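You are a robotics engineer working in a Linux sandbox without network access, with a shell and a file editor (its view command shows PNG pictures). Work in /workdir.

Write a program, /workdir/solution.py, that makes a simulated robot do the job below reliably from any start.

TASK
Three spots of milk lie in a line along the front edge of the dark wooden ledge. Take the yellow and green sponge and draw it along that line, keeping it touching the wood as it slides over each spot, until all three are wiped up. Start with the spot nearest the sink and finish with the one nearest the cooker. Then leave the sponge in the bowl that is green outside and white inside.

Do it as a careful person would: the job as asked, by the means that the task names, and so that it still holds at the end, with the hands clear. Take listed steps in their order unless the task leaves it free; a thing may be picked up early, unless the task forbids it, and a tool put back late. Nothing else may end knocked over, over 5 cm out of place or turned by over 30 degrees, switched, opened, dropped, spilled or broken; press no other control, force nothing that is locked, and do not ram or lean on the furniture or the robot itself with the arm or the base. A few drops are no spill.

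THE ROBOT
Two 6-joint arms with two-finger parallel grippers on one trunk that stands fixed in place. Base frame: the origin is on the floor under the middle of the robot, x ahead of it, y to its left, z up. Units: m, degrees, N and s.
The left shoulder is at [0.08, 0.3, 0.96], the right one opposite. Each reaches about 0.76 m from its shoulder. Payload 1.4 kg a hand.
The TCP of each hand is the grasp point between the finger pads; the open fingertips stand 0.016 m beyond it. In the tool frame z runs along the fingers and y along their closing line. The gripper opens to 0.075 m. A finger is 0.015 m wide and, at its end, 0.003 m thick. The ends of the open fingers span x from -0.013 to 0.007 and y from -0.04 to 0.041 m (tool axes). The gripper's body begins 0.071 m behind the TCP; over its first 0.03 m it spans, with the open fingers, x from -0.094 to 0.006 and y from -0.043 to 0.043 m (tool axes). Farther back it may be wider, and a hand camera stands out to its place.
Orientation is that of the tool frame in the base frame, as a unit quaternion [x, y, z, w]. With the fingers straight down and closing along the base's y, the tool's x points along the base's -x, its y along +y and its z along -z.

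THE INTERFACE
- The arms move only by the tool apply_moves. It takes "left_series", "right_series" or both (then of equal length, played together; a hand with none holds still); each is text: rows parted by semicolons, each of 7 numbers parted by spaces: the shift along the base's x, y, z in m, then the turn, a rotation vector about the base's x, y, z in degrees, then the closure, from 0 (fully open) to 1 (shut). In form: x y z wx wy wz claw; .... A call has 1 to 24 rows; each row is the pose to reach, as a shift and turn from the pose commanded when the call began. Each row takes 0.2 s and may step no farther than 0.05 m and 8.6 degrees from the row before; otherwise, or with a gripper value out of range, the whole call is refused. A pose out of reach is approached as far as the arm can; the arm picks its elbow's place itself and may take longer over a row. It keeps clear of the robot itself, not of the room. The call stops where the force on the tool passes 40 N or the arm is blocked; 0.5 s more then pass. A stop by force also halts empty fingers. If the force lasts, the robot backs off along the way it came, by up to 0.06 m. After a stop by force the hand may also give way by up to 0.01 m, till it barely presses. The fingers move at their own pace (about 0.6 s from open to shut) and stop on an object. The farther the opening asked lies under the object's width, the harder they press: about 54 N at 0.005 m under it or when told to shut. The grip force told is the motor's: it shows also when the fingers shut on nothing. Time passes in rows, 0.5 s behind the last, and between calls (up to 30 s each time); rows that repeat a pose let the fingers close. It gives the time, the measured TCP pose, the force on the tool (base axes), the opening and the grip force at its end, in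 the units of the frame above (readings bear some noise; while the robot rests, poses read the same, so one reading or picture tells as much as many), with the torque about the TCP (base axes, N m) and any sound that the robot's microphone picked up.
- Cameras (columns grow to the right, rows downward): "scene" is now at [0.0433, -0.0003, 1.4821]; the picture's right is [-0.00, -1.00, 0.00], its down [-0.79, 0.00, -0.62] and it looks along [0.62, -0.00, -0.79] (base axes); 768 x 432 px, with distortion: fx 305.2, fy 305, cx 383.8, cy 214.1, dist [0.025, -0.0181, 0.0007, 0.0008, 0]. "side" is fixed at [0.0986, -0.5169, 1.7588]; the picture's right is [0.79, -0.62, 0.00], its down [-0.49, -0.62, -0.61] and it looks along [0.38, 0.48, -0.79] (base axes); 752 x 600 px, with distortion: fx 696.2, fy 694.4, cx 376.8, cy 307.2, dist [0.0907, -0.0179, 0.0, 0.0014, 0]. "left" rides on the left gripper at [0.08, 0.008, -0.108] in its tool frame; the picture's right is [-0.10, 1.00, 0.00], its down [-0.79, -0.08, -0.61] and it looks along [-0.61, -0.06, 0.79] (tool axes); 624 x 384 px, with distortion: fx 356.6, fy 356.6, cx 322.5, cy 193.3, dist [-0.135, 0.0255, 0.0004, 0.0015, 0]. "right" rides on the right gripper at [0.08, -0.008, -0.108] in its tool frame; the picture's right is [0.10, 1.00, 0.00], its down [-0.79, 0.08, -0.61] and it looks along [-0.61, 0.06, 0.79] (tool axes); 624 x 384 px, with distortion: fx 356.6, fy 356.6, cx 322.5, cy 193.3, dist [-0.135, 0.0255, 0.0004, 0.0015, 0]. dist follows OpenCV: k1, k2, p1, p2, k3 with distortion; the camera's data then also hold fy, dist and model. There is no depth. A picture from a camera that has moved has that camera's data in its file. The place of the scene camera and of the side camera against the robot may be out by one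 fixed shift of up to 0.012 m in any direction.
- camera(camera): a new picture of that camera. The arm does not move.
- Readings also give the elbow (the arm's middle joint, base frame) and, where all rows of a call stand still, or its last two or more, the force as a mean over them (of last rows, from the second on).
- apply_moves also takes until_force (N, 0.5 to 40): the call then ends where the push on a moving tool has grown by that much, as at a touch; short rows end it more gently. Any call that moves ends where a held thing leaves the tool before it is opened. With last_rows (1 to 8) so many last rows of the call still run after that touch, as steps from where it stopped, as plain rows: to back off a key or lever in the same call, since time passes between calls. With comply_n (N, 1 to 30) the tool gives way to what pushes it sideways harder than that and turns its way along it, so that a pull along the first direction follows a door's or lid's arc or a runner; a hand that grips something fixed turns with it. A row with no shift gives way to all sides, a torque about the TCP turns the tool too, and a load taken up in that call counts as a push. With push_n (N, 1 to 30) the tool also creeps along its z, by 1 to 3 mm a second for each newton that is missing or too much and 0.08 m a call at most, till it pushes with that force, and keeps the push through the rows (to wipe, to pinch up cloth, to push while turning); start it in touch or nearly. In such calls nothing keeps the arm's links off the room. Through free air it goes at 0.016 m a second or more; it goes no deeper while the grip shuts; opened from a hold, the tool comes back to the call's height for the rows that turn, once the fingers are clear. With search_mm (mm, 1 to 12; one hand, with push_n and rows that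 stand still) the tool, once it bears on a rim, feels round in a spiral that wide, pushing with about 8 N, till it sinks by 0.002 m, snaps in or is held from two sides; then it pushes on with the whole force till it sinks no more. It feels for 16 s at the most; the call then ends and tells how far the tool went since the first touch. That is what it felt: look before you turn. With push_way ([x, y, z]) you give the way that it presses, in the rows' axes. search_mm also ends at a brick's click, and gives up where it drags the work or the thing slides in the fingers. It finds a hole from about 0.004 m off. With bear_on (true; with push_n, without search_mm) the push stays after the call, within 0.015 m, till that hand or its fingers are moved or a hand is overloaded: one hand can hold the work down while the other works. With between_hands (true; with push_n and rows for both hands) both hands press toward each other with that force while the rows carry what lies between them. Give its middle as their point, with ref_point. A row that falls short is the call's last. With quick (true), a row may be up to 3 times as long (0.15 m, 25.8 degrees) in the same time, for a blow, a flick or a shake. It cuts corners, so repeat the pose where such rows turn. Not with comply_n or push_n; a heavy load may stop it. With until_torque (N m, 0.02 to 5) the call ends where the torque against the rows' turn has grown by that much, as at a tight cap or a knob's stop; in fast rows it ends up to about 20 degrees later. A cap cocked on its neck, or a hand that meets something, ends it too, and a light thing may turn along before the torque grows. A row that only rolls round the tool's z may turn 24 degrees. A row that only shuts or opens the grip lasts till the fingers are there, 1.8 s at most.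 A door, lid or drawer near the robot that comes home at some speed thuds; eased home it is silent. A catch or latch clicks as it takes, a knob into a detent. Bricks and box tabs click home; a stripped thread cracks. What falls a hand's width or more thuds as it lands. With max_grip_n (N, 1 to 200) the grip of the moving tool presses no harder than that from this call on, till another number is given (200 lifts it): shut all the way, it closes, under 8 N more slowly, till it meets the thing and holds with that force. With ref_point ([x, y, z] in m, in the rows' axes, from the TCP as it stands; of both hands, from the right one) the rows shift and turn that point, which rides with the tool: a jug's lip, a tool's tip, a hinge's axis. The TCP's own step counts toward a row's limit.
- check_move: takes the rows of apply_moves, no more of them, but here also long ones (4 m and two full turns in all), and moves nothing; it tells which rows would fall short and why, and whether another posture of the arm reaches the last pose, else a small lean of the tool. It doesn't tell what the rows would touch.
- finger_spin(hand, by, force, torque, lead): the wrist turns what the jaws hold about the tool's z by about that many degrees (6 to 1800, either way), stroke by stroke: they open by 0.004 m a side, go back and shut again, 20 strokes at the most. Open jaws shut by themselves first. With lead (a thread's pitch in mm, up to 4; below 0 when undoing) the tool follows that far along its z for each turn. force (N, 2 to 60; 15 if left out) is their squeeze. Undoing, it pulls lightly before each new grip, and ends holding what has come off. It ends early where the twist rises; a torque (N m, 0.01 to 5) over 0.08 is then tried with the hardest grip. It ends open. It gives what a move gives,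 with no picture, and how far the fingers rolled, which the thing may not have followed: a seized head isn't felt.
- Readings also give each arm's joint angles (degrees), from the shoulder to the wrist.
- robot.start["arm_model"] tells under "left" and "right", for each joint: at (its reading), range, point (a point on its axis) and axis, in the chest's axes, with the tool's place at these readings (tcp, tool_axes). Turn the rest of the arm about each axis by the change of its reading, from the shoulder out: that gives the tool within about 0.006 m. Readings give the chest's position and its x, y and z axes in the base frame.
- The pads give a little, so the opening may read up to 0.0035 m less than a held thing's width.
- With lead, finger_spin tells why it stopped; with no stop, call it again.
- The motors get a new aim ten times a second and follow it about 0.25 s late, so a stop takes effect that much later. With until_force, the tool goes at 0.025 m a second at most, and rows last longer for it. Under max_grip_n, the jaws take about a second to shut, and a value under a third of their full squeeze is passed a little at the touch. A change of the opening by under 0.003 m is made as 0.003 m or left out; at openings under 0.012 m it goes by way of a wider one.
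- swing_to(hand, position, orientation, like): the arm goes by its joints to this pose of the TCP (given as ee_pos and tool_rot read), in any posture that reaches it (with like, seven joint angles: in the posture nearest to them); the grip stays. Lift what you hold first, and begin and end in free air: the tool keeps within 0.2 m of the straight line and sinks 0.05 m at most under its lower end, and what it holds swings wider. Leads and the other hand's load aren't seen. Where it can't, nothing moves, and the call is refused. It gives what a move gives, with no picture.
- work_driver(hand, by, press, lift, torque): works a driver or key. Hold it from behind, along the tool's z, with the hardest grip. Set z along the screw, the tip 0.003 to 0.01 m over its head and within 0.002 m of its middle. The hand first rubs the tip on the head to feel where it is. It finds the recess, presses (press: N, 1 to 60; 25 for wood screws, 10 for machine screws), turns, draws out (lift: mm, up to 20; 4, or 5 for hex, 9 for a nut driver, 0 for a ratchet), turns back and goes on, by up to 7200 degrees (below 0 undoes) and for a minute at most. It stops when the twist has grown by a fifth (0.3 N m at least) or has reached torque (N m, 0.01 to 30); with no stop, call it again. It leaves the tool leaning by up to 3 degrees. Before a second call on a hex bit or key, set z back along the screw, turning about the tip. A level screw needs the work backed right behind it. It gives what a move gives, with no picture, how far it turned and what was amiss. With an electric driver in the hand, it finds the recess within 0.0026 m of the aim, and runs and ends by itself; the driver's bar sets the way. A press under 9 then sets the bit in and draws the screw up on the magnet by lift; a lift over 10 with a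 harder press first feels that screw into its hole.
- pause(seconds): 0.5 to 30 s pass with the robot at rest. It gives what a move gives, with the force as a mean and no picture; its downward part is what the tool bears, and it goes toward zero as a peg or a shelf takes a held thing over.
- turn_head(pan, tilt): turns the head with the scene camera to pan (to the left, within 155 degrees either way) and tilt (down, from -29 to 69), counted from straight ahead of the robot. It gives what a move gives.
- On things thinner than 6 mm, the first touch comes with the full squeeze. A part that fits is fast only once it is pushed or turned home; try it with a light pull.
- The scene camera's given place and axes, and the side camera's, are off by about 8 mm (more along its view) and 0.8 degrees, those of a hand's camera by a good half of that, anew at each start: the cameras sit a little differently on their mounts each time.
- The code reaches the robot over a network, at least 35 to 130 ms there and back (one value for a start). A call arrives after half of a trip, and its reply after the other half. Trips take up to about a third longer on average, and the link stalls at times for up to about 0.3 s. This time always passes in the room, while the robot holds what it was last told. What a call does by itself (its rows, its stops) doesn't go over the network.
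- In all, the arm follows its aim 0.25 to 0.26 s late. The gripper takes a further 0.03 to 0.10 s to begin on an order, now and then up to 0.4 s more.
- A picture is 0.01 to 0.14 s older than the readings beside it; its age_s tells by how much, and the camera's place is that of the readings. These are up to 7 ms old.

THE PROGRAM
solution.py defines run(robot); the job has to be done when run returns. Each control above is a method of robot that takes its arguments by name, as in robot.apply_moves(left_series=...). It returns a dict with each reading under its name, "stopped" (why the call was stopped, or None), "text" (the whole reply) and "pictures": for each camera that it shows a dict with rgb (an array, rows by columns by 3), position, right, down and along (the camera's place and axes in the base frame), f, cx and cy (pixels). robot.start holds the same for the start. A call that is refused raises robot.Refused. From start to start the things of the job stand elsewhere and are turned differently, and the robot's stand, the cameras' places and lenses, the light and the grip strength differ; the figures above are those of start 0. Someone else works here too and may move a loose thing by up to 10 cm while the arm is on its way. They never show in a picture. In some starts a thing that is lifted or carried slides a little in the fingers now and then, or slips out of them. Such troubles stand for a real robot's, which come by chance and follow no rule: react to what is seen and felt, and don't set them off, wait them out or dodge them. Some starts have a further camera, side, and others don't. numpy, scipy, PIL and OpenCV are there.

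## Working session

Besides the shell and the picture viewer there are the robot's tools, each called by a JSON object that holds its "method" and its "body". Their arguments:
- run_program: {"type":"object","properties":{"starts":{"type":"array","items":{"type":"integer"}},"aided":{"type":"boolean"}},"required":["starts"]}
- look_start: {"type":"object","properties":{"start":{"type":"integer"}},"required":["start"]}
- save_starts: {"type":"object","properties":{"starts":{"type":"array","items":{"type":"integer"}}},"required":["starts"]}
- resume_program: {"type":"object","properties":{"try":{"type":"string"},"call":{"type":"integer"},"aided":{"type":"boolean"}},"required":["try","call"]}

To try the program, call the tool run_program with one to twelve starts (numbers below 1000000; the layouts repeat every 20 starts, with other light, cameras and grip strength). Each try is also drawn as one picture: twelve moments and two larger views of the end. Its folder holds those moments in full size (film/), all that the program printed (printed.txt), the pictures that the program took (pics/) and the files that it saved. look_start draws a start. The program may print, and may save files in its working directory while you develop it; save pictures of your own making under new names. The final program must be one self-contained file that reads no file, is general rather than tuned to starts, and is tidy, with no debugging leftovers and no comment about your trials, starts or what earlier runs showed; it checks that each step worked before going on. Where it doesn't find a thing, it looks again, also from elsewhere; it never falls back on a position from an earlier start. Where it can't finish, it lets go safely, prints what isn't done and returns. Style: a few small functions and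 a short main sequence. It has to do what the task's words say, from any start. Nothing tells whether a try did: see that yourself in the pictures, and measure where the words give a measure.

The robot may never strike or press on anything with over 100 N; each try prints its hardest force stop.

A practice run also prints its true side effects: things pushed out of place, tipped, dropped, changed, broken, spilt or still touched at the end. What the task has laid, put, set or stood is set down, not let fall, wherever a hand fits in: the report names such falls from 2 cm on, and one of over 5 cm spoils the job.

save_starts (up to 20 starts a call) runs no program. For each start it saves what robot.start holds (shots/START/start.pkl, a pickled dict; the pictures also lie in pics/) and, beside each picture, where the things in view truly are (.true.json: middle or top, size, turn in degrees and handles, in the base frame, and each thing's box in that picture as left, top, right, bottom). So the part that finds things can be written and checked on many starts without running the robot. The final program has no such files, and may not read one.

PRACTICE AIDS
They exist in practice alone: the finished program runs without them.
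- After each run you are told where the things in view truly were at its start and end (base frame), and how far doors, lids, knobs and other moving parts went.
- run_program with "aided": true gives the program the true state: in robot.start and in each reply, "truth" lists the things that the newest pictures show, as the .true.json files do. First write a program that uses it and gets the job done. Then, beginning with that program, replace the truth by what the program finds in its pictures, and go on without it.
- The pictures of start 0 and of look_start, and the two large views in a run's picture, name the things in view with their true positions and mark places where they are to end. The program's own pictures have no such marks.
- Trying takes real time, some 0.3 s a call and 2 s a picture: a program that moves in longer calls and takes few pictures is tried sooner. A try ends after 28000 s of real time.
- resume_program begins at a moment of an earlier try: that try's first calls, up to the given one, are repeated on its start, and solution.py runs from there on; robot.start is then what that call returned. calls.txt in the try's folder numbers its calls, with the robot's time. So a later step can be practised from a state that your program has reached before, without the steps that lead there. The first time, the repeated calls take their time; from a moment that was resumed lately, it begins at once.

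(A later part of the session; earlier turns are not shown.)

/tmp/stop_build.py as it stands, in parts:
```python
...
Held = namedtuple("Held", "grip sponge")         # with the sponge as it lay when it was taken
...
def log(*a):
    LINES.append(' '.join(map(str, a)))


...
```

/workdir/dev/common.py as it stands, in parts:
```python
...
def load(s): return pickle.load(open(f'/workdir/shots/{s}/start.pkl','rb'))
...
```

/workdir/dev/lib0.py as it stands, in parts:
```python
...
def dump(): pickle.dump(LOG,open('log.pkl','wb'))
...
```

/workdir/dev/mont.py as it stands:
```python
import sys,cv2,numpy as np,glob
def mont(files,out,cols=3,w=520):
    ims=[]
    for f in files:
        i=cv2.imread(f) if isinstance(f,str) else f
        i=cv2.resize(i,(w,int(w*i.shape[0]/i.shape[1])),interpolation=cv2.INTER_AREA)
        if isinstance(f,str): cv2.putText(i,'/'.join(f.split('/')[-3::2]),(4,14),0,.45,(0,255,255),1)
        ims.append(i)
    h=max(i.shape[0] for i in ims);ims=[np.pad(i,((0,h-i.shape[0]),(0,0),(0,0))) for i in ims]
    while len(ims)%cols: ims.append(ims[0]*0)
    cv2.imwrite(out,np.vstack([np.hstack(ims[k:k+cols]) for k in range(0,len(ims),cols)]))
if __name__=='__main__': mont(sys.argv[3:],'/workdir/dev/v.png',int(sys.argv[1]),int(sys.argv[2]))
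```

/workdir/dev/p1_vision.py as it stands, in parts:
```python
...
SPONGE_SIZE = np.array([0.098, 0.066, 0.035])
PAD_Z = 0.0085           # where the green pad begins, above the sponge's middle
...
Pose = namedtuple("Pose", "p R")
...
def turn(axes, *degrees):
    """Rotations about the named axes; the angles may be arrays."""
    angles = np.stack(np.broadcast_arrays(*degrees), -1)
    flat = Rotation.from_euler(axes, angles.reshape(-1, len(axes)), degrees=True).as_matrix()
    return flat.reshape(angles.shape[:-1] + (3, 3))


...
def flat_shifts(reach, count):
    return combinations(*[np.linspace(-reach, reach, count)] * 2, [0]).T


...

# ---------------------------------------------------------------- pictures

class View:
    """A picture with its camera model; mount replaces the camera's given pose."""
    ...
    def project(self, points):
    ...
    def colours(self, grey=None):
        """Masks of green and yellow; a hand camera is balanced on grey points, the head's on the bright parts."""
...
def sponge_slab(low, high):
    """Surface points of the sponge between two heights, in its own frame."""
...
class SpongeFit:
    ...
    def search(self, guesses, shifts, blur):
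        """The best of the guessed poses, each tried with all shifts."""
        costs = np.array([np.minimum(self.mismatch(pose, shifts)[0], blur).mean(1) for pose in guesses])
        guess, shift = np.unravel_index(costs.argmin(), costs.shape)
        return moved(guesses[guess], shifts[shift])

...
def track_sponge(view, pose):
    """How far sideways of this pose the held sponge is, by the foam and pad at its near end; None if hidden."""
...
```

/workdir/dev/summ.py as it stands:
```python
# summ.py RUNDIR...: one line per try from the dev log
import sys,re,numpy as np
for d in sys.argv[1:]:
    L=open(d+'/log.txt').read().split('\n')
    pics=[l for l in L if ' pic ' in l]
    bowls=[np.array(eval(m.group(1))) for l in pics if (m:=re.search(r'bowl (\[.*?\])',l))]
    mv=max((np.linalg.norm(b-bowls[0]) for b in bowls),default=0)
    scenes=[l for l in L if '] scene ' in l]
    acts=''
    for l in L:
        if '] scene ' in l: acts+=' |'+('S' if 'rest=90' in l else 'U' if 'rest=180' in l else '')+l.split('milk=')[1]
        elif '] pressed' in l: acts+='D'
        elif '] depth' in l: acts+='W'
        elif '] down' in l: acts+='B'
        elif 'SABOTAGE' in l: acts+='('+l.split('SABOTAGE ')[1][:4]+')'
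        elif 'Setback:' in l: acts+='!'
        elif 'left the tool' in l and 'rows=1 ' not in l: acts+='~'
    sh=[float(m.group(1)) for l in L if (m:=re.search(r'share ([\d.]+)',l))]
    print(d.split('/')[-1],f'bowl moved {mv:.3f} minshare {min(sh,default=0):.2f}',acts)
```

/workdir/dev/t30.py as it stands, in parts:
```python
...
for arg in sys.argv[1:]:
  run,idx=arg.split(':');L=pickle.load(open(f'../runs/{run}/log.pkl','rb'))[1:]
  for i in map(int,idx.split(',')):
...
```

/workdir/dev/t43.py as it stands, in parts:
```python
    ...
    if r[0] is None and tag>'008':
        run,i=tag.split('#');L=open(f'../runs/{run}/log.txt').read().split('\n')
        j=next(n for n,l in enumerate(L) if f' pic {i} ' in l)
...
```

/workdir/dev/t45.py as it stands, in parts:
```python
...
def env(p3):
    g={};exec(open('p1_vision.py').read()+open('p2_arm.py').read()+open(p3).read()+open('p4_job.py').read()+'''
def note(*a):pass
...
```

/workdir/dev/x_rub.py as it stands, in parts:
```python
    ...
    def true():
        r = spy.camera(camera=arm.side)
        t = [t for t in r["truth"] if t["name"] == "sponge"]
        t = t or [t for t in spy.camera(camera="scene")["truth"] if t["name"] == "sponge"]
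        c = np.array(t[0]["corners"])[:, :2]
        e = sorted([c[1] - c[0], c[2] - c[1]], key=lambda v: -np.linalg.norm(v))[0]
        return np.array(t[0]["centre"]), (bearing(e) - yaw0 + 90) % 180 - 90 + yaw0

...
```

{"method": "run_program", "body": {"starts": [200,211,210,203,215,201,218,204,208,207,212,216], "aided": true}}

```text
start 200: the program ran to its end; ended at 178 s after 125 calls; force stops 0; side effects: none; picture: runs/047_start200/film.png
truly, at the start (base frame, m): sponge middle [0.447, -0.117, 0.926]; cereal bowl middle [0.54, -0.319, 0.944], turned 118.0 degrees; spinach leaf middle [0.746, 0.272, 0.918], turned -69.0 degrees; seasoning jar middle [0.693, 0.088, 0.973], turned -20.0 degrees
truly, at the end (base frame, m): sponge middle [0.541, -0.322, 0.95]; cereal bowl middle [0.54, -0.319, 0.944], turned 118.0 degrees
truly, parts that move: seasoning jar flip lid turns from 0 (shut) to 150 (open) degrees: -0 at the start, -0 to -0 on the way, -0 at the end; salt canister spout turns from 0 (shut) to 60 (open) degrees: -0 at the start, -0 to -0 on the way, -0 at the end

start 211: the program ran to its end; ended at 173 s after 117 calls; force stops 0; side effects: none; picture: runs/047_start211/film.png
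truly, at the start (base frame, m): sponge middle [0.539, -0.12, 0.926]; cereal bowl middle [0.548, -0.305, 0.944], turned 158.0 degrees; spinach leaf middle [0.746, 0.272, 0.918], turned -69.0 degrees; seasoning jar middle [0.693, 0.088, 0.973], turned -20.0 degrees
truly, at the end (base frame, m): sponge middle [0.549, -0.306, 0.95]; cereal bowl middle [0.548, -0.305, 0.944], turned 158.0 degrees
truly, parts that move: seasoning jar flip lid turns from 0 (shut) to 150 (open) degrees: -0 at the start, -0 to -0 on the way, -0 at the end; salt canister spout turns from 0 (shut) to 60 (open) degrees: -0 at the start, -0 to -0 on the way, -0 at the end

start 210: the program ran to its end; ended at 143 s after 108 calls; force stops 0; side effects: none; picture: runs/047_start210/film.png
truly, at the start (base frame, m): sponge middle [0.495, -0.034, 0.926]; cereal bowl middle [0.668, -0.113, 0.944], turned -10.0 degrees
truly, at the end (base frame, m): sponge middle [0.672, -0.113, 0.951]; cereal bowl middle [0.666, -0.114, 0.944], turned -6.0 degrees
truly, parts that move: salt canister spout turns from 0 (shut) to 60 (open) degrees: -0 at the start, -0 to -0 on the way, -0 at the end; seasoning jar flip lid turns from 0 (shut) to 150 (open) degrees: -0 at the start, -0 to -0 on the way, -0 at the end

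start 203: the program ran to its end; ended at 139 s after 105 calls; force stops 0; side effects: none; picture: runs/047_start203/film.png
truly, at the start (base frame, m): sponge middle [0.533, 0.037, 0.926]; cereal bowl middle [0.456, -0.15, 0.944], turned 68.0 degrees; spinach leaf middle [0.672, -0.467, 0.979], turned 10.0 degrees; spinach leaf middle [0.679, -0.48, 0.98], turned -169.0 degrees; spinach leaf middle [0.691, -0.464, 0.948], turned 135.0 degrees; spinach leaf middle [0.691, -0.468, 0.954], turned 171.0 degrees; spinach leaf middle [0.689, -0.44, 0.971], turned -47.0 degrees; spinach leaf middle [0.686, -0.46, 0.968], turned -41.0 degrees; spinach leaf middle [0.693, -0.429, 0.977], turned -42.0 degrees; spinach leaf middle [0.7, -0.423, 0.964], turned 161.0 degrees; spinach leaf middle [0.68, -0.512, 0.974], turned -140.0 degrees; spinach leaf middle [0.692, -0.524, 0.967], turned -154.0 degrees; spinach leaf middle [0.708, -0.424, 0.969], turned -26.0 degrees; spinach leaf middle [0.718, -0.417, 0.955], turned 122.0 degrees; spinach leaf middle [0.717, -0.408, 0.973], turned 107.0 degrees; spinach leaf middle [0.718, -0.415, 0.975], turned 104.0 degrees
truly, at the end (base frame, m): sponge middle [0.542, -0.186, 0.951]; cereal bowl middle [0.537, -0.183, 0.944], turned 66.0 degrees; spinach leaf middle [0.672, -0.467, 0.979], turned 10.0 degrees; spinach leaf middle [0.679, -0.48, 0.98], turned -169.0 degrees; spinach leaf middle [0.689, -0.44, 0.971], turned -47.0 degrees; spinach leaf middle [0.686, -0.46, 0.968], turned -41.0 degrees; spinach leaf middle [0.693, -0.429, 0.977], turned -42.0 degrees; spinach leaf middle [0.68, -0.512, 0.974], turned -140.0 degrees; spinach leaf middle [0.691, -0.468, 0.954], turned 171.0 degrees; spinach leaf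 middle [0.691, -0.464, 0.948], turned 135.0 degrees; spinach leaf middle [0.7, -0.423, 0.964], turned 161.0 degrees; spinach leaf middle [0.692, -0.524, 0.967], turned -154.0 degrees; spinach leaf middle [0.708, -0.424, 0.969], turned -26.0 degrees; spinach leaf middle [0.717, -0.408, 0.973], turned 107.0 degrees; spinach leaf middle [0.718, -0.415, 0.975], turned 104.0 degrees; spinach leaf middle [0.718, -0.417, 0.955], turned 122.0 degrees
truly, parts that move: seasoning jar flip lid turns from 0 (shut) to 150 (open) degrees: -0 at the start, -0 to -0 on the way, -0 at the end; salt canister spout turns from 0 (shut) to 60 (open) degrees: -0 at the start, -0 to -0 on the way, -0 at the end

start 215: the program ran to its end; ended at 188 s after 136 calls; force stops 0; side effects: none; picture: runs/047_start215/film.png
truly, at the start (base frame, m): sponge middle [0.517, 0.015, 0.926]; cereal bowl middle [0.59, -0.181, 0.944], turned 86.0 degrees; seasoning jar middle [0.693, 0.238, 0.973], turned -20.0 degrees; seasoning jar flip lid middle [0.693, 0.238, 1.04], turned to -0.0 degrees (shut 0.0, open 150.0); spinach leaf middle [0.722, -0.417, 0.979], turned 10.0 degrees
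truly, at the end (base frame, m): sponge middle [0.591, -0.183, 0.95]; cereal bowl middle [0.59, -0.181, 0.944], turned 86.0 degrees; spinach leaf middle [0.722, -0.417, 0.979], turned 10.0 degrees; spinach leaf middle [0.729, -0.43, 0.98], turned -169.0 degrees; spinach leaf middle [0.73, -0.462, 0.974], turned -140.0 degrees
truly, parts that move: seasoning jar flip lid turns from 0 (shut) to 150 (open) degrees: -0 at the start, -0 to -0 on the way, -0 at the end; salt canister spout turns from 0 (shut) to 60 (open) degrees: -0 at the start, -0 to -0 on the way, -0 at the end
Setback: the sponge is too far for this grip

start 201: the program ran to its end; ended at 155 s after 114 calls; force stops 0; side effects: none; picture: runs/047_start201/film.png
truly, at the start (base frame, m): sponge middle [0.559, -0.03, 0.926]; cereal bowl middle [0.51, -0.236, 0.944], turned -1.0 degrees; seasoning jar middle [0.693, 0.188, 0.973], turned -20.0 degrees; seasoning jar flip lid middle [0.693, 0.188, 1.04], turned to -0.0 degrees (shut 0.0, open 150.0); spinach leaf middle [0.746, 0.372, 0.918], turned -69.0 degrees
truly, at the end (base frame, m): sponge middle [0.576, -0.206, 0.951]; cereal bowl middle [0.571, -0.203, 0.944], turned -1.0 degrees
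truly, parts that move: seasoning jar flip lid turns from 0 (shut) to 150 (open) degrees: -0 at the start, -0 to -0 on the way, -0 at the end; salt canister spout turns from 0 (shut) to 60 (open) degrees: -0 at the start, -0 to -0 on the way, -0 at the end

start 218: the program ran to its end; ended at 163 s after 121 calls; force stops 0; side effects: none; picture: runs/047_start218/film.png
truly, at the start (base frame, m): sponge middle [0.51, -0.151, 0.926]; cereal bowl middle [0.678, -0.261, 0.944], turned 82.0 degrees
truly, at the end (base frame, m): sponge middle [0.683, -0.262, 0.951]; cereal bowl middle [0.678, -0.261, 0.944], turned 82.0 degrees
truly, parts that move: salt canister spout turns from 0 (shut) to 60 (open) degrees: -0 at the start, -0 to -0 on the way, -0 at the end; seasoning jar flip lid turns from 0 (shut) to 150 (open) degrees: -0 at the start, -0 to -0 on the way, -0 at the end

start 204: the program ran to its end; ended at 203 s after 140 calls; force stops 0; side effects: none; picture: runs/047_start204/film.png
truly, at the start (base frame, m): sponge middle [0.631, -0.108, 0.926]; cereal bowl middle [0.619, -0.294, 0.944], turned 89.0 degrees
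truly, at the end (base frame, m): sponge middle [0.62, -0.295, 0.95]; cereal bowl middle [0.619, -0.294, 0.944], turned 89.0 degrees
truly, parts that move: salt canister spout turns from 0 (shut) to 60 (open) degrees: -0 at the start, -0 to -0 on the way, -0 at the end; seasoning jar flip lid turns from 0 (shut) to 150 (open) degrees: -0 at the start, -0 to -0 on the way, -0 at the end; egg carton lid turns from 0 (shut) to 165 (open) degrees: 6.9 at the start, 6.9 to 6.9 on the way, 6.9 at the end
Setback: the sponge is too far for this grip
Setback: the sponge is too far for this grip

start 208: the program ran to its end; ended at 211 s after 151 calls; force stops 0; side effects: none; picture: runs/047_start208/film.png
truly, at the start (base frame, m): sponge middle [0.517, -0.097, 0.926]; cereal bowl middle [0.65, -0.242, 0.944], turned 71.0 degrees
truly, at the end (base frame, m): sponge middle [0.654, -0.242, 0.951]; cereal bowl middle [0.65, -0.242, 0.944], turned 71.0 degrees
truly, parts that move: salt canister spout turns from 0 (shut) to 60 (open) degrees: -0 at the start, -0 to -0 on the way, -0 at the end; seasoning jar flip lid turns from 0 (shut) to 150 (open) degrees: -0 at the start, -0 to -0 on the way, -0 at the end
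Setback: the sponge is too far for this grip

start 207: the program ran to its end; ended at 166 s after 118 calls; force stops 0; side effects: none; picture: runs/047_start207/film.png
truly, at the start (base frame, m): sponge middle [0.579, 0.012, 0.926]; cereal bowl middle [0.572, -0.18, 0.944], turned -32.0 degrees; seasoning jar middle [0.693, 0.188, 0.973], turned -20.0 degrees; seasoning jar flip lid middle [0.693, 0.188, 1.04], turned to -0.0 degrees (shut 0.0, open 150.0); spinach leaf middle [0.746, 0.372, 0.918], turned -69.0 degrees
truly, at the end (base frame, m): sponge middle [0.573, -0.182, 0.95]; cereal bowl middle [0.572, -0.18, 0.944], turned -32.0 degrees
truly, parts that move: seasoning jar flip lid turns from 0 (shut) to 150 (open) degrees: -0 at the start, -0 to -0 on the way, -0 at the end; salt canister spout turns from 0 (shut) to 60 (open) degrees: -0 at the start, -0 to -0 on the way, -0 at the end

start 212: the program ran to its end; ended at 185 s after 131 calls; force stops 0; side effects: none; picture: runs/047_start212/film.png
truly, at the start (base frame, m): sponge middle [0.576, -0.088, 0.926]; cereal bowl middle [0.582, -0.279, 0.944], turned -4.0 degrees; seasoning jar middle [0.693, 0.138, 0.973], turned -20.0 degrees; spinach leaf middle [0.746, 0.322, 0.918], turned -69.0 degrees; seasoning jar flip lid middle [0.693, 0.138, 1.04], turned to -0.0 degrees (shut 0.0, open 150.0)
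truly, at the end (base frame, m): sponge middle [0.581, -0.281, 0.95]; cereal bowl middle [0.582, -0.279, 0.944], turned -4.0 degrees
truly, parts that move: seasoning jar flip lid turns from 0 (shut) to 150 (open) degrees: -0 at the start, -0 to -0 on the way, -0 at the end; salt canister spout turns from 0 (shut) to 60 (open) degrees: -0 at the start, -0 to -0 on the way, -0 at the end

start 216: the program ran to its end; ended at 301 s after 209 calls; force stops 0; side effects: none; picture: runs/047_start216/film.png
truly, at the start (base frame, m): sponge middle [0.486, -0.133, 0.926]; cereal bowl middle [0.665, -0.276, 0.944], turned -81.0 degrees
truly, at the end (base frame, m): sponge middle [0.668, -0.277, 0.951]; cereal bowl middle [0.665, -0.276, 0.944], turned -81.0 degrees
truly, parts that move: salt canister spout turns from 0 (shut) to 60 (open) degrees: -0 at the start, -0 to -0 on the way, -0 at the end; seasoning jar flip lid turns from 0 (shut) to 150 (open) degrees: -0 at the start, -0 to -0 on the way, -0 at the end
Setback: the sponge is too far for this grip
```

```bash
cd /workdir/dev; python summ.py ../runs/047_*; grep -h clings ../runs/047_*/log.txt | awk '$(NF-2)>0{print $(NF-2),$(NF-1),$NF}' | tr '\n' ';'
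```

```text
047_start200 bowl moved 0.000 minshare 0.94  |3 |3W |0B |0
047_start201 bowl moved 0.069 minshare 0.95  |3D |3W |0~B |0
047_start203 bowl moved 0.087 minshare 0.97  |3W |0~B |0
047_start204 bowl moved 0.000 minshare 0.86  |3! |3D |3! |3W |0B |0
047_start207 bowl moved 0.000 minshare 0.96  |3D |3W |0B |0
047_start208 bowl moved 0.000 minshare 0.96  |3 |3! |3~W |0B |0
047_start210 bowl moved 0.002 minshare 0.97  |3W |0~B |0
047_start211 bowl moved 0.000 minshare 0.91  |3D |3W |0B |0
047_start212 bowl moved 0.000 minshare 0.95  |3 |3W |0~B |0
047_start215 bowl moved 0.000 minshare 0.96  |3! |3 |3W |0B |0
047_start216 bowl moved 0.000 minshare 0.84  |3 |3! |3W |1W |0B |0
047_start218 bowl moved 0.000 minshare 0.96  |3D |3W |0B |0
3 1 0;1318 1452 1;466 659 65;1052 1375 151;358 570 0;1892 2223 124;3116 2060 179;6866 1691 184;456 425 0;8304 7110 2161;382 1560 0;96 73 0;11168 9584 8738;1089 711 1;440 521 21;12 1024 0;4 2 0;255 195 0;336 288 1;432 408 76;6835 1268 222;342 425 0;227 1058 4;18 459 1;878 800 0;575 577 0;435 622 0;177 1071 6;2138 673 2;382 405 165;5619 4243 224;914 1445 0;420 506 0;2144 2559 33;1960 2747 102;756 836 1;831 985 109;7 171 0;698 100 2;707 861 0;3465 1966 133;1049 807 0;2 181 0;1030 1097 78;462 569 71;893 1196 108;922 602 0;2286 1549 31;470 1284 1;289 945 0;730 956 21;450 310 4;459 495 3;16 171 0;302 282 0;292 398 0;322 284 35;9456 1071 167;816 1172 90;475 630 0;1 0 0;38 384 24;851 755 2;8354 722 110;578 701 0;
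```

```bash
cd /workdir/dev; f=$(grep -l '11168 9584' ../runs/047_*/log.txt); echo $f; grep -B7 -A7 '11168 9584' $f | cut -c1-170; echo; grep -E '^\[' ../runs/047_start216/log.txt | grep -v -E 'sight|clings|carry|slide' | cut -c1-200 | sed -n 6,46p
```

```text
../runs/047_start203/log.txt
         #60 l rows=3 t=79.3 p=[0.4066, 0.0502, 0.9314] ang=[-0.2 43.7  4. ] F=[1.7, -2.6, 3.4] w=0.0342 gf=10.3  
         #61 l rows=3 t=80.5 p=[0.4061, 0.0506, 0.9309] ang=[-0.3 44.1  3.9] F=[2.3, -2.6, 2.9] w=0.0342 gf=10.3  
         #62 l rows=1 t=81.9 p=[0.4036, 0.0546, 0.9276] ang=[ 0.  43.7  4.3] F=[-0.3, -0.6, 1.6] w=0.0748 gf=0.0  
         #63 l rows=2 t=82.9 p=[0.4038, 0.054, 0.9807] ang=[-0.1 43.2  5. ] F=[2.2, -2.9, -1.0] w=0.075 gf=0.1  
         #64 pic 15 left sponge [0.405, 0.046, 0.941] yaw -7 top 0.968 bowl [0.456, -0.15, 0.944]
         #65 l rows=4 t=84.3 p=[0.4036, 0.0539, 1.006] ang=[-0.3 43.   5.3] F=[-1.1, 1.3, -2.5] w=0.075 gf=0.1  
         #66 pic 16 left sponge [0.406, 0.046, 0.965] yaw -8 top 0.993 bowl [0.456, -0.15, 0.944]
[  84.3] clings left 11168 9584 8738
         #67 l rows=13 t=87.5 p=[0.4044, 0.0542, 0.9335] ang=[ 0.  44.1  4.1] F=[0.2, -0.1, 2.7] w=0.0748 gf=0.0  
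         #68 l rows=2 t=88.5 p=[0.4032, 0.0555, 0.9804] ang=[ 0.  43.2  5. ] F=[-0.9, 0.7, -2.9] w=0.0748 gf=0.1  
         #69 pic 17 left sponge [0.4, 0.036, 0.926] yaw 1 top 0.942 bowl [0.456, -0.15, 0.944]
         #70 l rows=4 t=89.9 p=[0.403, 0.0556, 1.0055] ang=[-0.  42.9  5.3] F=[-0.5, 1.5, -3.2] w=0.0748 gf=0.0  
         #71 pic 18 left sponge [0.4, 0.036, 0.926] yaw 1 top 0.942 bowl [0.456, -0.15, 0.944]
[  89.9] clings left 1089 711 1
         #72 l rows=19 t=94.3 p=[0.2566, 0.4911, 1.0144] ang=[29.4 20.4  0. ] F=[-2.8, -4.3, -5.3] w=0.0748 gf=0.0  

[  60.3] Setback: the sponge is too far for this grip
[  72.3] scene sponge=Sponge(p=array([ 0.5053, -0.1349,  0.91  ]), yaw=141.25530516586682, rest=0) bowl=[ 0.66  -0.279  0.978] spots=[[0.53, 0.242], [0.53, 0.119], [0.528, -0.002]] milk=3
[  72.3] fetch left 2.318 Held(ang=[-0. 45.  0.] p=[-0.024   0.      0.0233] yaw=-39 rest=0) 
[  87.9] entered left pose=[ 0.4845 -0.12    0.9411] ang=[-38.3  45.4   0.1] lag=[-2.1 -0.1  7.9] F=[-6.6, 6.3, -1.9] w=0.0749 gf=0.0
[ 101.3] lane 0.080 10
[ 111.7] align [ 0.0304 -0.0196  0.    ] believed [0.5305 0.3353 0.9398]
[ 119.5] depth left pose=[0.5149 0.3431 0.9258] ang=[-20.1  46.8   0.8] lag=[ 6.7 -0.1 12.6] F=[2.0, 0.7, 6.4] w=0.032 gf=12.3 -20
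[ 119.5] align None believed [0.5376 0.3349 0.9282]
[ 121.5] stroke left pose=[0.5151 0.3271 0.9332] ang=[-18.9  47.3   3.3] lag=[13.8 14.9 10.9] F=[4.5, 4.5, 3.2] w=0.0317 gf=11.5 [0.508  0.3122 0.9333]
[ 123.4] stroke left pose=[0.5095 0.2932 0.9338] ang=[-19.1  48.    3. ] lag=[15.6 12.  11.5] F=[4.7, 2.9, 2.4] w=0.0317 gf=11.3 [0.5077 0.2812 0.9333]
[ 123.4] align None believed [0.5325 0.2855 0.9288]
[ 125.4] stroke left pose=[0.5063 0.2618 0.9332] ang=[-19.1  47.7   2.7] lag=[14.4 11.6 10.9] F=[2.9, 2.8, 1.5] w=0.0317 gf=11.0 [0.5074 0.2502 0.9333]
[ 127.4] stroke left pose=[0.5041 0.218  0.9343] ang=[-19.1  47.5   2.2] lag=[11.   8.8 12. ] F=[1.1, 2.0, 4.2] w=0.0317 gf=11.0 [0.5074 0.2092 0.9333]
[ 127.4] align None believed [0.527  0.2103 0.9286]
[ 129.7] stroke left pose=[0.5051 0.1779 0.933 ] ang=[-19.   47.4   2.1] lag=[ 8.6  9.7 10.7] F=[-2.7, 3.3, 1.9] w=0.0317 gf=11.4 [0.5074 0.1682 0.9333]
[ 131.7] stroke left pose=[0.509  0.1354 0.9341] ang=[-19.1  47.6   1.7] lag=[10.2  8.2 11.8] F=[-6.2, 3.8, 0.9] w=0.0317 gf=11.5 [0.5074 0.1272 0.9333]
[ 131.7] align [-0.03   0.018  0.   ] believed [0.5319 0.1276 0.9286]
[ 133.9] stroke left pose=[0.5068 0.0952 0.934 ] ang=[-18.9  47.5   1.4] lag=[10.2  8.4 11.7] F=[-4.1, 4.0, 2.3] w=0.0317 gf=11.7 [0.5068 0.0869 0.9333]
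[ 135.9] stroke left pose=[0.5059 0.0547 0.934 ] ang=[-19.   47.6   1.3] lag=[ 9.9  8.2 11.7] F=[-3.6, 4.0, 1.9] w=0.0317 gf=11.7 [0.5061 0.0465 0.9333]
[ 135.9] align [-0.027  0.02   0.   ] believed [0.5288 0.0469 0.9286]
[ 138.2] stroke left pose=[0.5044 0.0148 0.9346] ang=[-19.1  47.4   1. ] lag=[ 8.9  8.6 12.3] F=[-1.9, 4.3, 1.3] w=0.0317 gf=11.5 [0.5054 0.0062 0.9333]
[ 140.0] stroke left pose=[ 0.5053 -0.0221  0.9347] ang=[-19.1  47.1   1. ] lag=[ 9.   8.9 12.4] F=[-4.3, 5.0, 1.4] w=0.0317 gf=11.7 [ 0.5051 -0.031   0.9333]
[ 140.0] align [-0.032  0.014  0.   ] believed [ 0.5282 -0.0299  0.9284]
[ 142.1] stroke left pose=[ 0.5038 -0.0616  0.935 ] ang=[-19.4  46.9   0.7] lag=[ 7.9  6.6 12.7] F=[-3.7, 5.7, 1.3] w=0.0317 gf=11.5 [ 0.5048 -0.0682  0.9333]
[ 144.1] hand over 3.371 [ 0.4993 -0.04    0.91  ] -20.000
[ 162.4] scene sponge=Sponge(p=array([ 0.4656, -0.0228,  0.91  ]), yaw=159.43838854087952, rest=0) bowl=[ 0.66  -0.279  0.978] spots=[[0.53, 0.242], [0.53, 0.119], [0.528, -0.002]] milk=1
[ 162.4] fetch left 0.767 Held(ang=[-0. 42.  0.] p=[-0.004   0.      0.0236] yaw=-21 rest=0) 
[ 176.2] entered left pose=[ 0.4571 -0.0172  0.9338] ang=[-20.4  41.7   0.1] lag=[-4.7  4.1  0.2] F=[-6.0, 3.6, -1.4] w=0.0749 gf=0.0
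[ 188.0] lane 0.040 10
[ 195.5] align [0.006 0.006 0.   ] believed [0.53   0.3261 0.9403]
[ 202.6] depth left pose=[0.5322 0.3296 0.9259] ang=[ 0.1 43.6  0.2] lag=[ 5.5  2.6 12.3] F=[2.4, 1.3, 4.5] w=0.034 gf=11.7 0
[ 202.6] align [0.    0.003 0.   ] believed [0.5364 0.3296 0.9276]
[ 204.9] stroke left pose=[0.5335 0.2977 0.9344] ang=[ 1.3 45.1  1.9] lag=[12.7 13.2 11.8] F=[4.5, 2.9, 3.4] w=0.034 gf=11.4 [0.5263 0.2845 0.9336]
[ 206.9] stroke left pose=[0.5281 0.2532 0.935 ] ang=[ 1.  45.5  1.2] lag=[14.8 11.2 12.4] F=[7.3, 1.3, 2.4] w=0.034 gf=11.1 [0.526  0.242  0.9336]
[ 206.9] align [ 0.002 -0.001  0.   ] believed [0.5325 0.2534 0.9278]
[ 209.2] stroke left pose=[0.5208 0.2094 0.9353] ang=[ 0.7 44.9  0.6] lag=[ 9.7  8.4 12.7] F=[-5.2, 2.4, 1.9] w=0.034 gf=11.3 [0.526  0.201  0.9336]
[ 211.2] stroke left pose=[0.5236 0.1697 0.934 ] ang=[ 0.8 44.3  0.9] lag=[ 7.3  9.7 11.4] F=[-5.7, 4.6, 0.7] w=0.034 gf=10.7 [0.526  0.16   0.9336]
[ 211.2] align [-0.0007 -0.0047  0.    ] believed [0.5279 0.1698 0.9277]
[ 213.3] stroke left pose=[0.5259 0.127  0.9347] ang=[ 0.8 44.5  0.6] lag=[ 7.2  8.  12.1] F=[-4.7, 3.7, 1.6] w=0.034 gf=11.3 [0.526  0.119  0.9336]
[ 215.3] stroke left pose=[0.526  0.086  0.9352] ang=[ 0.7 44.2  0.5] lag=[ 7.8  7.4 12.6] F=[-5.2, 4.6, 0.7] w=0.034 gf=10.9 [0.5253 0.0787 0.9336]
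[ 215.3] align [0.     0.0007 0.    ] believed [0.5302 0.0861 0.9277]
```

```bash
cd /workdir/dev; grep -B1 -E '\] (align|depth)' ../runs/047_start216/log.txt | grep -v '^--' | cut -c1-130 | head -20; cat > t46.py <<'E'
# head pictures at aligns with the believed and the found sponge: RUN n
import sys,pickle,re
exec(open('p1_vision.py').read())
from mont import mont
run=sys.argv[1];L=pickle.load(open(f'../runs/{run}/log.pkl','rb'))[1:];lines=open(f'../runs/{run}/log.txt').read().split('\n');ims=[]
for a,b in zip(lines,lines[1:]):
    if '] align' in b and len(ims)<int(sys.argv[2]):
        i=int(a.split(' pic ')[1].split()[0]);p=L[i][2]['pictures']['scene'];view=View(p);bel=np.array(b.split('believed [')[1][:-1].split(),float)
        u=view.project(bel).astype(int);K=5;G,Y=view.colours();cut=lambda m:cv2.resize(m[u[1]-35:u[1]+35,u[0]-50:u[0]+50],None,fx=K,fy=K,interpolation=cv2.INTER_NEAREST)
        im=cut(np.ascontiguousarray(p['rgb'][...,::-1]))
        for m,c in ((G,(255,128,0)),(Y,(255,0,255))): cv2.drawContours(im,cv2.findContours(cut(m),cv2.RETR_LIST,cv2.CHAIN_APPROX_NONE)[0],-1,c,1)
        cv2.circle(im,(50*K,35*K),4,(0,0,255),-1);ims.append(im)
mont(ims,'v.png',3,500)
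E
python t46.py 047_start216 9
```

```text
         #79 pic 18 scene sponge [0.535, 0.352, 0.941] yaw -19 top 0.962 bowl [0.665, -0.276, 0.944]
[ 111.7] align [ 0.0304 -0.0196  0.    ] believed [0.5305 0.3353 0.9398]
         #85 l rows=2 t=119.5 p=[0.5006, 0.372, 0.916] ang=[-19.1  40.4  -0.3] F=[2.0, 0.7, 6.4] w=0.032 gf=12.3  
[ 119.5] depth left pose=[0.5149 0.3431 0.9258] ang=[-20.1  46.8   0.8] lag=[ 6.7 -0.1 12.6] F=[2.0, 0.7, 6.4] w=0.032 gf=12.3 -20
         #86 pic 19 scene sponge [0.51, 0.37, 0.927] yaw -20 top 0.943 bowl [0.665, -0.276, 0.944]
[ 119.5] align None believed [0.5376 0.3349 0.9282]
         #89 pic 20 scene sponge [0.507, 0.322, 0.928] yaw -19 top 0.948 bowl [0.665, -0.276, 0.944]
[ 123.4] align None believed [0.5325 0.2855 0.9288]
         #92 pic 21 scene sponge [0.501, 0.243, 0.928] yaw -19 top 0.947 bowl [0.665, -0.276, 0.944]
[ 127.4] align None believed [0.527  0.2103 0.9286]
         #95 pic 22 scene sponge [0.506, 0.157, 0.927] yaw -19 top 0.946 bowl [0.665, -0.276, 0.944]
[ 131.7] align [-0.03   0.018  0.   ] believed [0.5319 0.1276 0.9286]
         #98 pic 23 scene sponge [0.502, 0.073, 0.927] yaw -19 top 0.945 bowl [0.665, -0.276, 0.944]
[ 135.9] align [-0.027  0.02   0.   ] believed [0.5288 0.0469 0.9286]
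         #101 pic 24 scene sponge [0.501, -0.006, 0.927] yaw -19 top 0.945 bowl [0.665, -0.276, 0.944]
[ 140.0] align [-0.032  0.014  0.   ] believed [ 0.5282 -0.0299  0.9284]
         #137 pic 32 scene sponge [0.535, 0.339, 0.941] yaw 0 top 0.961 bowl [0.665, -0.276, 0.944]
[ 195.5] align [0.006 0.006 0.   ] believed [0.53   0.3261 0.9403]
         #143 l rows=2 t=202.6 p=[0.5452, 0.3364, 0.9142] ang=[ 2.1 36.7  0.8] F=[2.4, 1.3, 4.5] w=0.034 gf=11.7  
[ 202.6] depth left pose=[0.5322 0.3296 0.9259] ang=[ 0.1 43.6  0.2] lag=[ 5.5  2.6 12.3] F=[2.4, 1.3, 4.5] w=0.034 gf=11.7 0
```

View /workdir/dev/v.png

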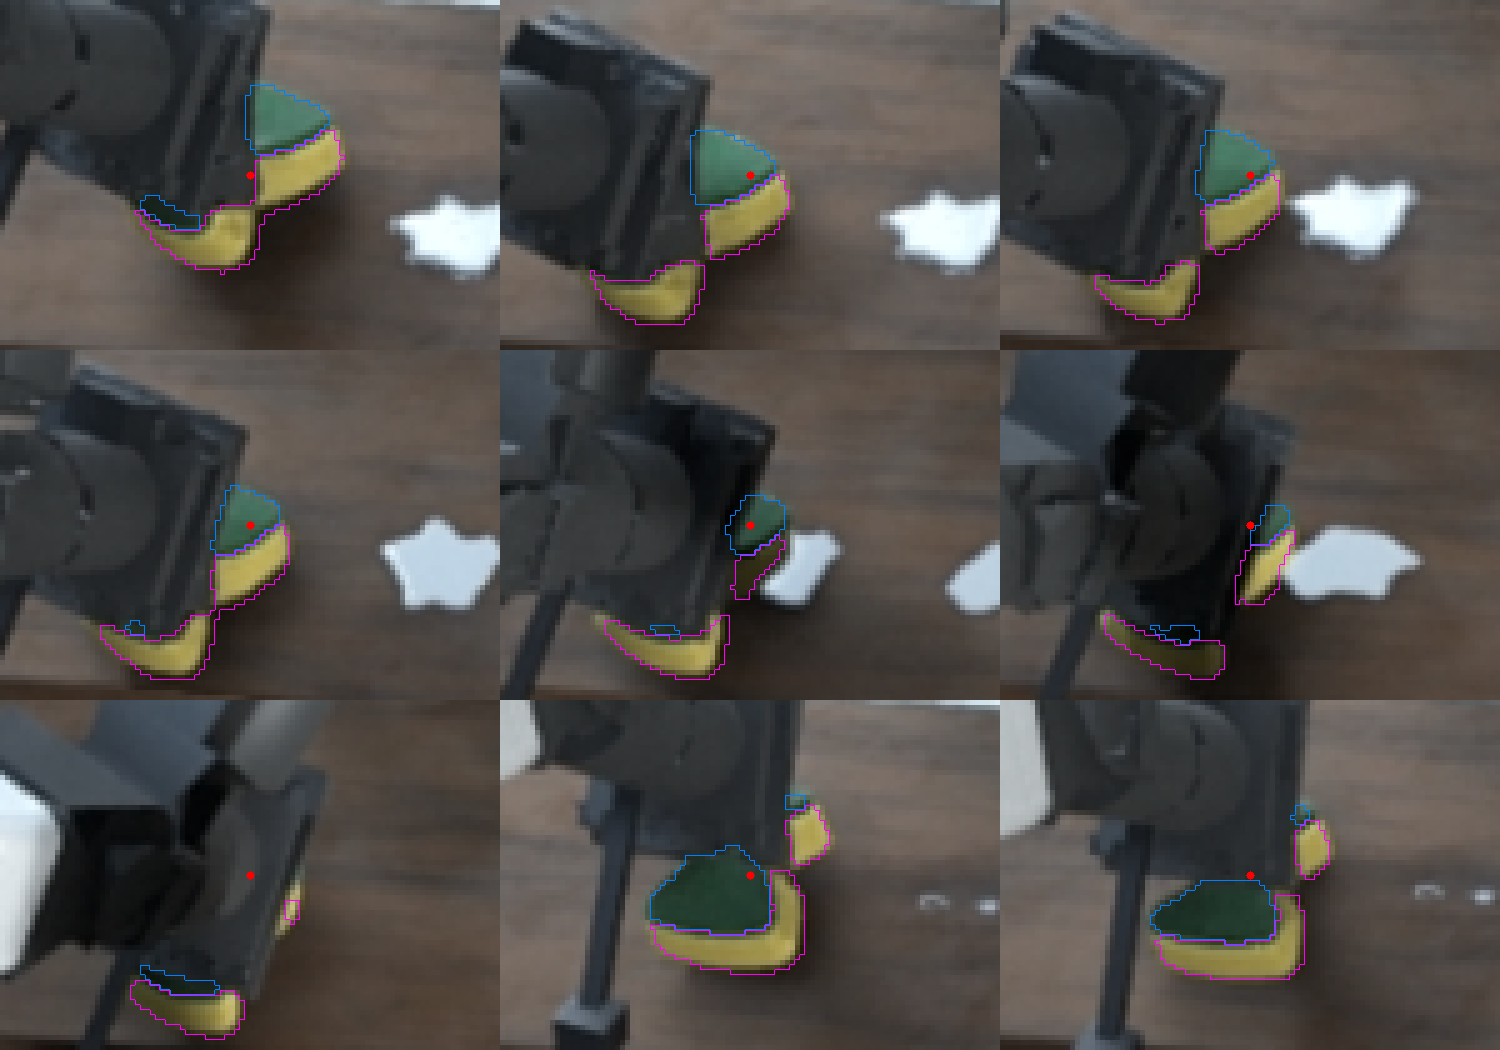

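```bash
cd /workdir/dev; cat > t47.py <<'E'
# dataset of head pictures at aligns and hovers, with believed pose and truth (in the head camera's frame)
import sys,pickle,re,glob,os
exec(open('p1_vision.py').read())
D=[]
for run in sorted(glob.glob('../runs/0[1-4]*')):
    if not os.path.exists(run+'/log.pkl') or not os.path.exists(run+'/log.txt'): continue
    lines=open(run+'/log.txt').read().split('\n')
    if not any('believed' in l for l in lines) or not any(' pic ' in l and 'sponge [' in l for l in lines): continue
    L=pickle.load(open(run+'/log.pkl','rb'))[1:];offs=[];rest=0;items=[];grip=None;k=0
    for n,(a,b) in enumerate(zip(lines,lines[1:])):
        t=re.search(r' pic (\d+) scene sponge (\[.*?\]) yaw (\S+) top (\S+)',a)
        if '] fetch' in b and 'Held(' in b:
            grip=b.split('Held(')[1];m=re.search(r'rest=(-?\d+)',b);rest=int(m.group(1)) if m else 0;k=0
        if not t: continue
        c=np.array(eval(t.group(2)))
        if '] scene ' in b and (m:=re.search(r'p=array\((\[.*?\])\)',b)): offs.append(np.array(eval(m.group(1)))[:2]-c[:2])
        if 'believed' in b and ('] align' in b or '] hover' in b):
            bel=np.array(b.split('believed [')[1].rstrip(']').split(),float);pitch=0
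            if 'hover' in b:
                nxt=[l for l in lines[n:n+25] if 'bowl over' in l]
                if not nxt: continue
                pitch=float(re.findall(r'\[([^\[\]]*)\]',nxt[0])[-1].split()[1])
            p=dict(L[int(t.group(1))][2]['pictures']['scene'])
            items.append(dict(run=run[8:],kind='hover' if 'hover' in b else 'first' if k==0 else 'stroke',pic=p,bel=bel,true=c,yaw=float(t.group(3)),rest=rest,pitch=pitch,grip=grip));k+=1
    for i in items: i['off']=np.r_[np.median(offs,axis=0),0]
    D+=items
pickle.dump(D,open('track.pkl','wb'))
import collections
print(len(D),collections.Counter((d['kind'],d['rest']) for d in D))
for kind in ('first','stroke','hover'):
    e=np.array([d['true']+d['off']-d['bel'] for d in D if d['kind']==kind])*1000
    print(kind,'mean',e.mean(0).round(1),'sd',e.std(0).round(1),'max',np.abs(e).max(0).round(0),'p95',np.percentile(np.abs(e),95,axis=0).round(0))
E
python t47.py; ls -la track.pkl; nproc
```

```text
870 Counter({('stroke', 0): 593, ('first', 0): 118, ('hover', 0): 103, ('stroke', 90): 41, ('first', 90): 8, ('hover', 90): 7})
first mean [-1.  -4.1 -1.2] sd [ 6.1 12.1  3.2] max [30. 27.  8.] p95 [10. 23.  6.]
stroke mean [-1.2  1.4 -0.8] sd [6.3 7.5 0.4] max [35. 34.  2.] p95 [ 9. 15.  2.]
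hover mean [ 0.6  0.5 -7.1] sd [5.9 5.2 5.9] max [31. 12. 19.] p95 [ 7.  9. 17.]
-rw-r--r-- 1 agent agent 866573701 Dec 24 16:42 track.pkl
2
```

```bash
cd /workdir/dev; cat > t48.py <<'E'
# old and new tracker on the logged pictures
import sys,pickle
exec(open('p1_vision.py').read())
from multiprocessing import Pool
def silhouette(view, points):
    outline = cv2.convexHull(np.rint(view.project(points) * 16).astype(np.int32))
    return cv2.fillConvexPoly(np.zeros(view.rgb.shape[:2], np.float32), outline, 1, shift=4)
def track_new(view, pose, lam=(0.1,0.03), wg=0.5, neg=0.5, reach=0.04):
    half = SPONGE_SIZE[2] / 2
    whole, pad, foam = (silhouette(view, sponge_slab(*z) @ pose.R.T + pose.p) for z in ((-half, half), (PAD_Z, half), (-half, PAD_Z)))
    pad = pad if (view.pose.p - pose.p) @ pose.R[:, 2] > PAD_Z else whole * (1 - foam)
    rows, columns = np.nonzero(whole)
    shifts = flat_shifts(reach, 41)
    steps = (view.project(pose.p + shifts) - view.project(pose.p)).astype(np.float32)
    green, yellow = (cv2.remap(m.astype(np.float32), columns.astype(np.float32) + steps[:, :1], rows.astype(np.float32) + steps[:, 1:], cv2.INTER_LINEAR) for m in view.colours())
    on_pad = pad[rows, columns]
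    score = yellow @ (1 - on_pad - neg * on_pad) + wg * green @ (on_pad - neg * (1 - on_pad))
    score = score / len(rows)
    best = (score - (shifts[:, :2] * 1000) ** 2 @ np.array(lam) / 1500).argmax()
    return shifts[best], score[best]
D=pickle.load(open('track.pkl','rb'))
V=[dict(),dict(wg=1),dict(wg=.25),dict(neg=0),dict(neg=1),dict(lam=(.03,.01))]
def one(n):
    d=D[n];rng=np.random.default_rng(n);view=View(d['pic']);c=view.colours();view.colours=lambda:c;true=d['true']+d['off'];out=[]
    yaw=d['yaw']
    R=turn('ZY',yaw,-d['pitch'])
    rests=[0] if d['rest']==0 else [90,-90]
    if d['rest']:
        rests=[max(rests,key=lambda r:track_new(view,Pose(true,R@turn('x',r)))[1])]
    for k in range(2):
        bel=d['bel'] if k==0 else np.r_[true[:2]+rng.normal(size=2)*[.01,.014],d['bel'][2]]
        pose=Pose(bel,R@turn('x',rests[0]));s=track_sponge(view,pose)
        row=[np.r_[(bel-true)[:2],1] ,np.r_[((bel+s)-true)[:2],1] if s is not None else np.r_[(bel-true)[:2],0]]
        for v in V:
            s,sc=track_new(view,pose,**v);row.append(np.r_[(bel+s-true)[:2],sc])
        out.append(row)
    return out
O=np.array(Pool(2).map(one,range(len(D))));pickle.dump(O,open('trackres.pkl','wb'))
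kind=np.array([d['kind'] for d in D]);rest=np.array([d['rest'] for d in D])
for name,sel in (('first',(kind=='first')&(rest==0)),('stroke',(kind=='stroke')&(rest==0)),('hover',(kind=='hover')&(rest==0)),('side',rest!=0)):
    print(name,sel.sum())
    for j,n in enumerate(['prior','old']+[str(v) for v in V]):
        s=''
        for k in range(2):
            e=O[sel,k,j,:2]*1000;s+=f' | mean {e.mean(0).round(1)} sd {e.std(0).round(1)} max {np.abs(e).max(0).round(0)}'
        print(f'  {n:22s}',s,'minscore',O[sel,0,j,2].min().round(2))
E
time python t48.py
```

```text
first 118
  prior                   | mean [0.7 3.6] sd [ 6.  12.3] max [30. 27.] | mean [-1.  -2.4] sd [ 9.5 14.1] max [29. 42.] minscore 1.0
  old                     | mean [-0.6 -2.1] sd [6.4 7.1] max [35. 17.] | mean [-0.5 -2.3] sd [6.5 7.2] max [36. 17.] minscore 0.0
  {}                      | mean [0.9 9.6] sd [7.1 6.1] max [34. 29.] | mean [1.2 9.6] sd [6.8 6.1] max [34. 31.] minscore 0.25
  {'wg': 1}               | mean [0.6 9.2] sd [7.  6.2] max [34. 29.] | mean [0.8 9. ] sd [6.9 6. ] max [34. 29.] minscore 0.33
  {'wg': 0.25}            | mean [ 1.2 10.1] sd [6.9 6.1] max [34. 31.] | mean [ 1.4 10. ] sd [6.8 6.1] max [34. 31.] minscore 0.21
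  {'neg': 0}              | mean [0.4 7.8] sd [6.8 5.8] max [34. 27.] | mean [0.5 7.4] sd [6.6 5.8] max [34. 27.] minscore 0.26
  {'neg': 1}              | mean [ 1.3 10.9] sd [7.1 6.1] max [34. 31.] | mean [ 1.5 10.7] sd [7.  5.9] max [34. 31.] minscore 0.24
  {'lam': (0.03, 0.01)}   | mean [1.  9.8] sd [7.2 6.3] max [34. 31.] | mean [1.3 9.8] sd [7.3 6.1] max [36. 31.] minscore 0.25
stroke 593
  prior                   | mean [ 1.1 -1.7] sd [6.4 7.5] max [35. 34.] | mean [ 0.3 -0.4] sd [ 9.7 14.3] max [29. 42.] minscore 1.0
  old                     | mean [ 0.4 -2.5] sd [6.5 6.1] max [62. 46.] | mean [ 0.3 -2.5] sd [6.  5.9] max [60. 46.] minscore 0.0
  {}                      | mean [2.5 5.9] sd [5.3 5.2] max [35. 24.] | mean [2.4 5.8] sd [5.5 5.3] max [35. 24.] minscore 0.11
  {'wg': 1}               | mean [2.2 5.6] sd [5.3 5.2] max [35. 24.] | mean [2.1 5.5] sd [5.6 5.2] max [35. 24.] minscore 0.14
  {'wg': 0.25}            | mean [2.7 6.1] sd [5.4 5.2] max [35. 24.] | mean [2.7 5.9] sd [5.5 5.4] max [33. 24.] minscore 0.1
  {'neg': 0}              | mean [1.8 4.6] sd [5.3 5.2] max [35. 22.] | mean [1.6 4.4] sd [5.4 5.2] max [35. 22.] minscore 0.12
  {'neg': 1}              | mean [2.9 6.8] sd [5.4 5.3] max [35. 26.] | mean [2.8 6.7] sd [5.5 5.3] max [35. 26.] minscore 0.11
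  {'lam': (0.03, 0.01)}   | mean [2.5 6.1] sd [5.3 5.2] max [35. 24.] | mean [2.5 6. ] sd [5.7 5.2] max [37. 24.] minscore 0.11
hover 103
  prior                   | mean [-0.7 -0.6] sd [6.1 5.2] max [31. 12.] | mean [-0.6 -1.4] sd [10.1 14.5] max [44. 49.] minscore 1.0
  old                     | mean [-6.1  3.3] sd [11.4  6.1] max [48. 14.] | mean [-5.4  3.6] sd [10.8  5.9] max [46. 17.] minscore 0.0
  {}                      | mean [-4.7 -6.1] sd [10.6  4.8] max [44. 17.] | mean [-4.4 -6. ] sd [10.3  5.3] max [44. 17.] minscore 0.18
  {'wg': 1}               | mean [-5.2 -5.4] sd [10.8  4.9] max [44. 17.] | mean [-5.3 -5.4] sd [10.6  5.1] max [44. 17.] minscore 0.29
  {'wg': 0.25}            | mean [-4.4 -6.5] sd [10.5  4.8] max [44. 17.] | mean [-3.8 -6.4] sd [9.7 5.3] max [42. 17.] minscore 0.13
  {'neg': 0}              | mean [-4.9 -4.6] sd [10.6  4.8] max [44. 15.] | mean [-4.9 -4.5] sd [10.1  5.1] max [44. 15.] minscore 0.2
  {'neg': 1}              | mean [-4.6 -7. ] sd [10.6  4.8] max [44. 17.] | mean [-4.1 -7. ] sd [10.5  5.2] max [44. 18.] minscore 0.17
  {'lam': (0.03, 0.01)}   | mean [-4.9 -6.1] sd [10.8  5. ] max [44. 17.] | mean [-4.6 -6. ] sd [10.3  5.2] max [44. 17.] minscore 0.18
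side 56
  prior                   | mean [1.9 3.7] sd [5.  6.3] max [15. 20.] | mean [ 0.6 -0.5] sd [10.2 13.5] max [29. 43.] minscore 1.0
  old                     | mean [1.1 1.4] sd [4.9 5.7] max [12. 17.] | mean [1.5 1.4] sd [5.2 6. ] max [16. 17.] minscore 0.0
  {}                      | mean [-1.3 -1.2] sd [4.3 5.2] max [10. 15.] | mean [-2.6 -2. ] sd [5.4 5.6] max [23. 14.] minscore 0.04
  {'wg': 1}               | mean [-1.1 -0.9] sd [4.3 5.3] max [10. 15.] | mean [-2.5 -1.7] sd [5.7 5.6] max [25. 14.] minscore 0.05
  {'wg': 0.25}            | mean [-1.4 -1.4] sd [4.2 5.3] max [10. 15.] | mean [-3.1 -2.4] sd [5.5 5.6] max [21. 16.] minscore 0.04
  {'neg': 0}              | mean [-1.4 -0.9] sd [4.3 5.1] max [10. 15.] | mean [-2.8 -1.7] sd [5.5 5.6] max [23. 16.] minscore 0.04
  {'neg': 1}              | mean [-1.5 -1.4] sd [4.6 5.3] max [10. 13.] | mean [-2.4 -2.1] sd [5.4 5.5] max [23. 14.] minscore 0.04
  {'lam': (0.03, 0.01)}   | mean [-2.1 -1.5] sd [5.4 5.6] max [13. 15.] | mean [-3.6 -2.2] sd [6.4 5.6] max [25. 14.] minscore 0.04
real	7m48.065s
user	13m56.302s
sys	1m17.075s
```

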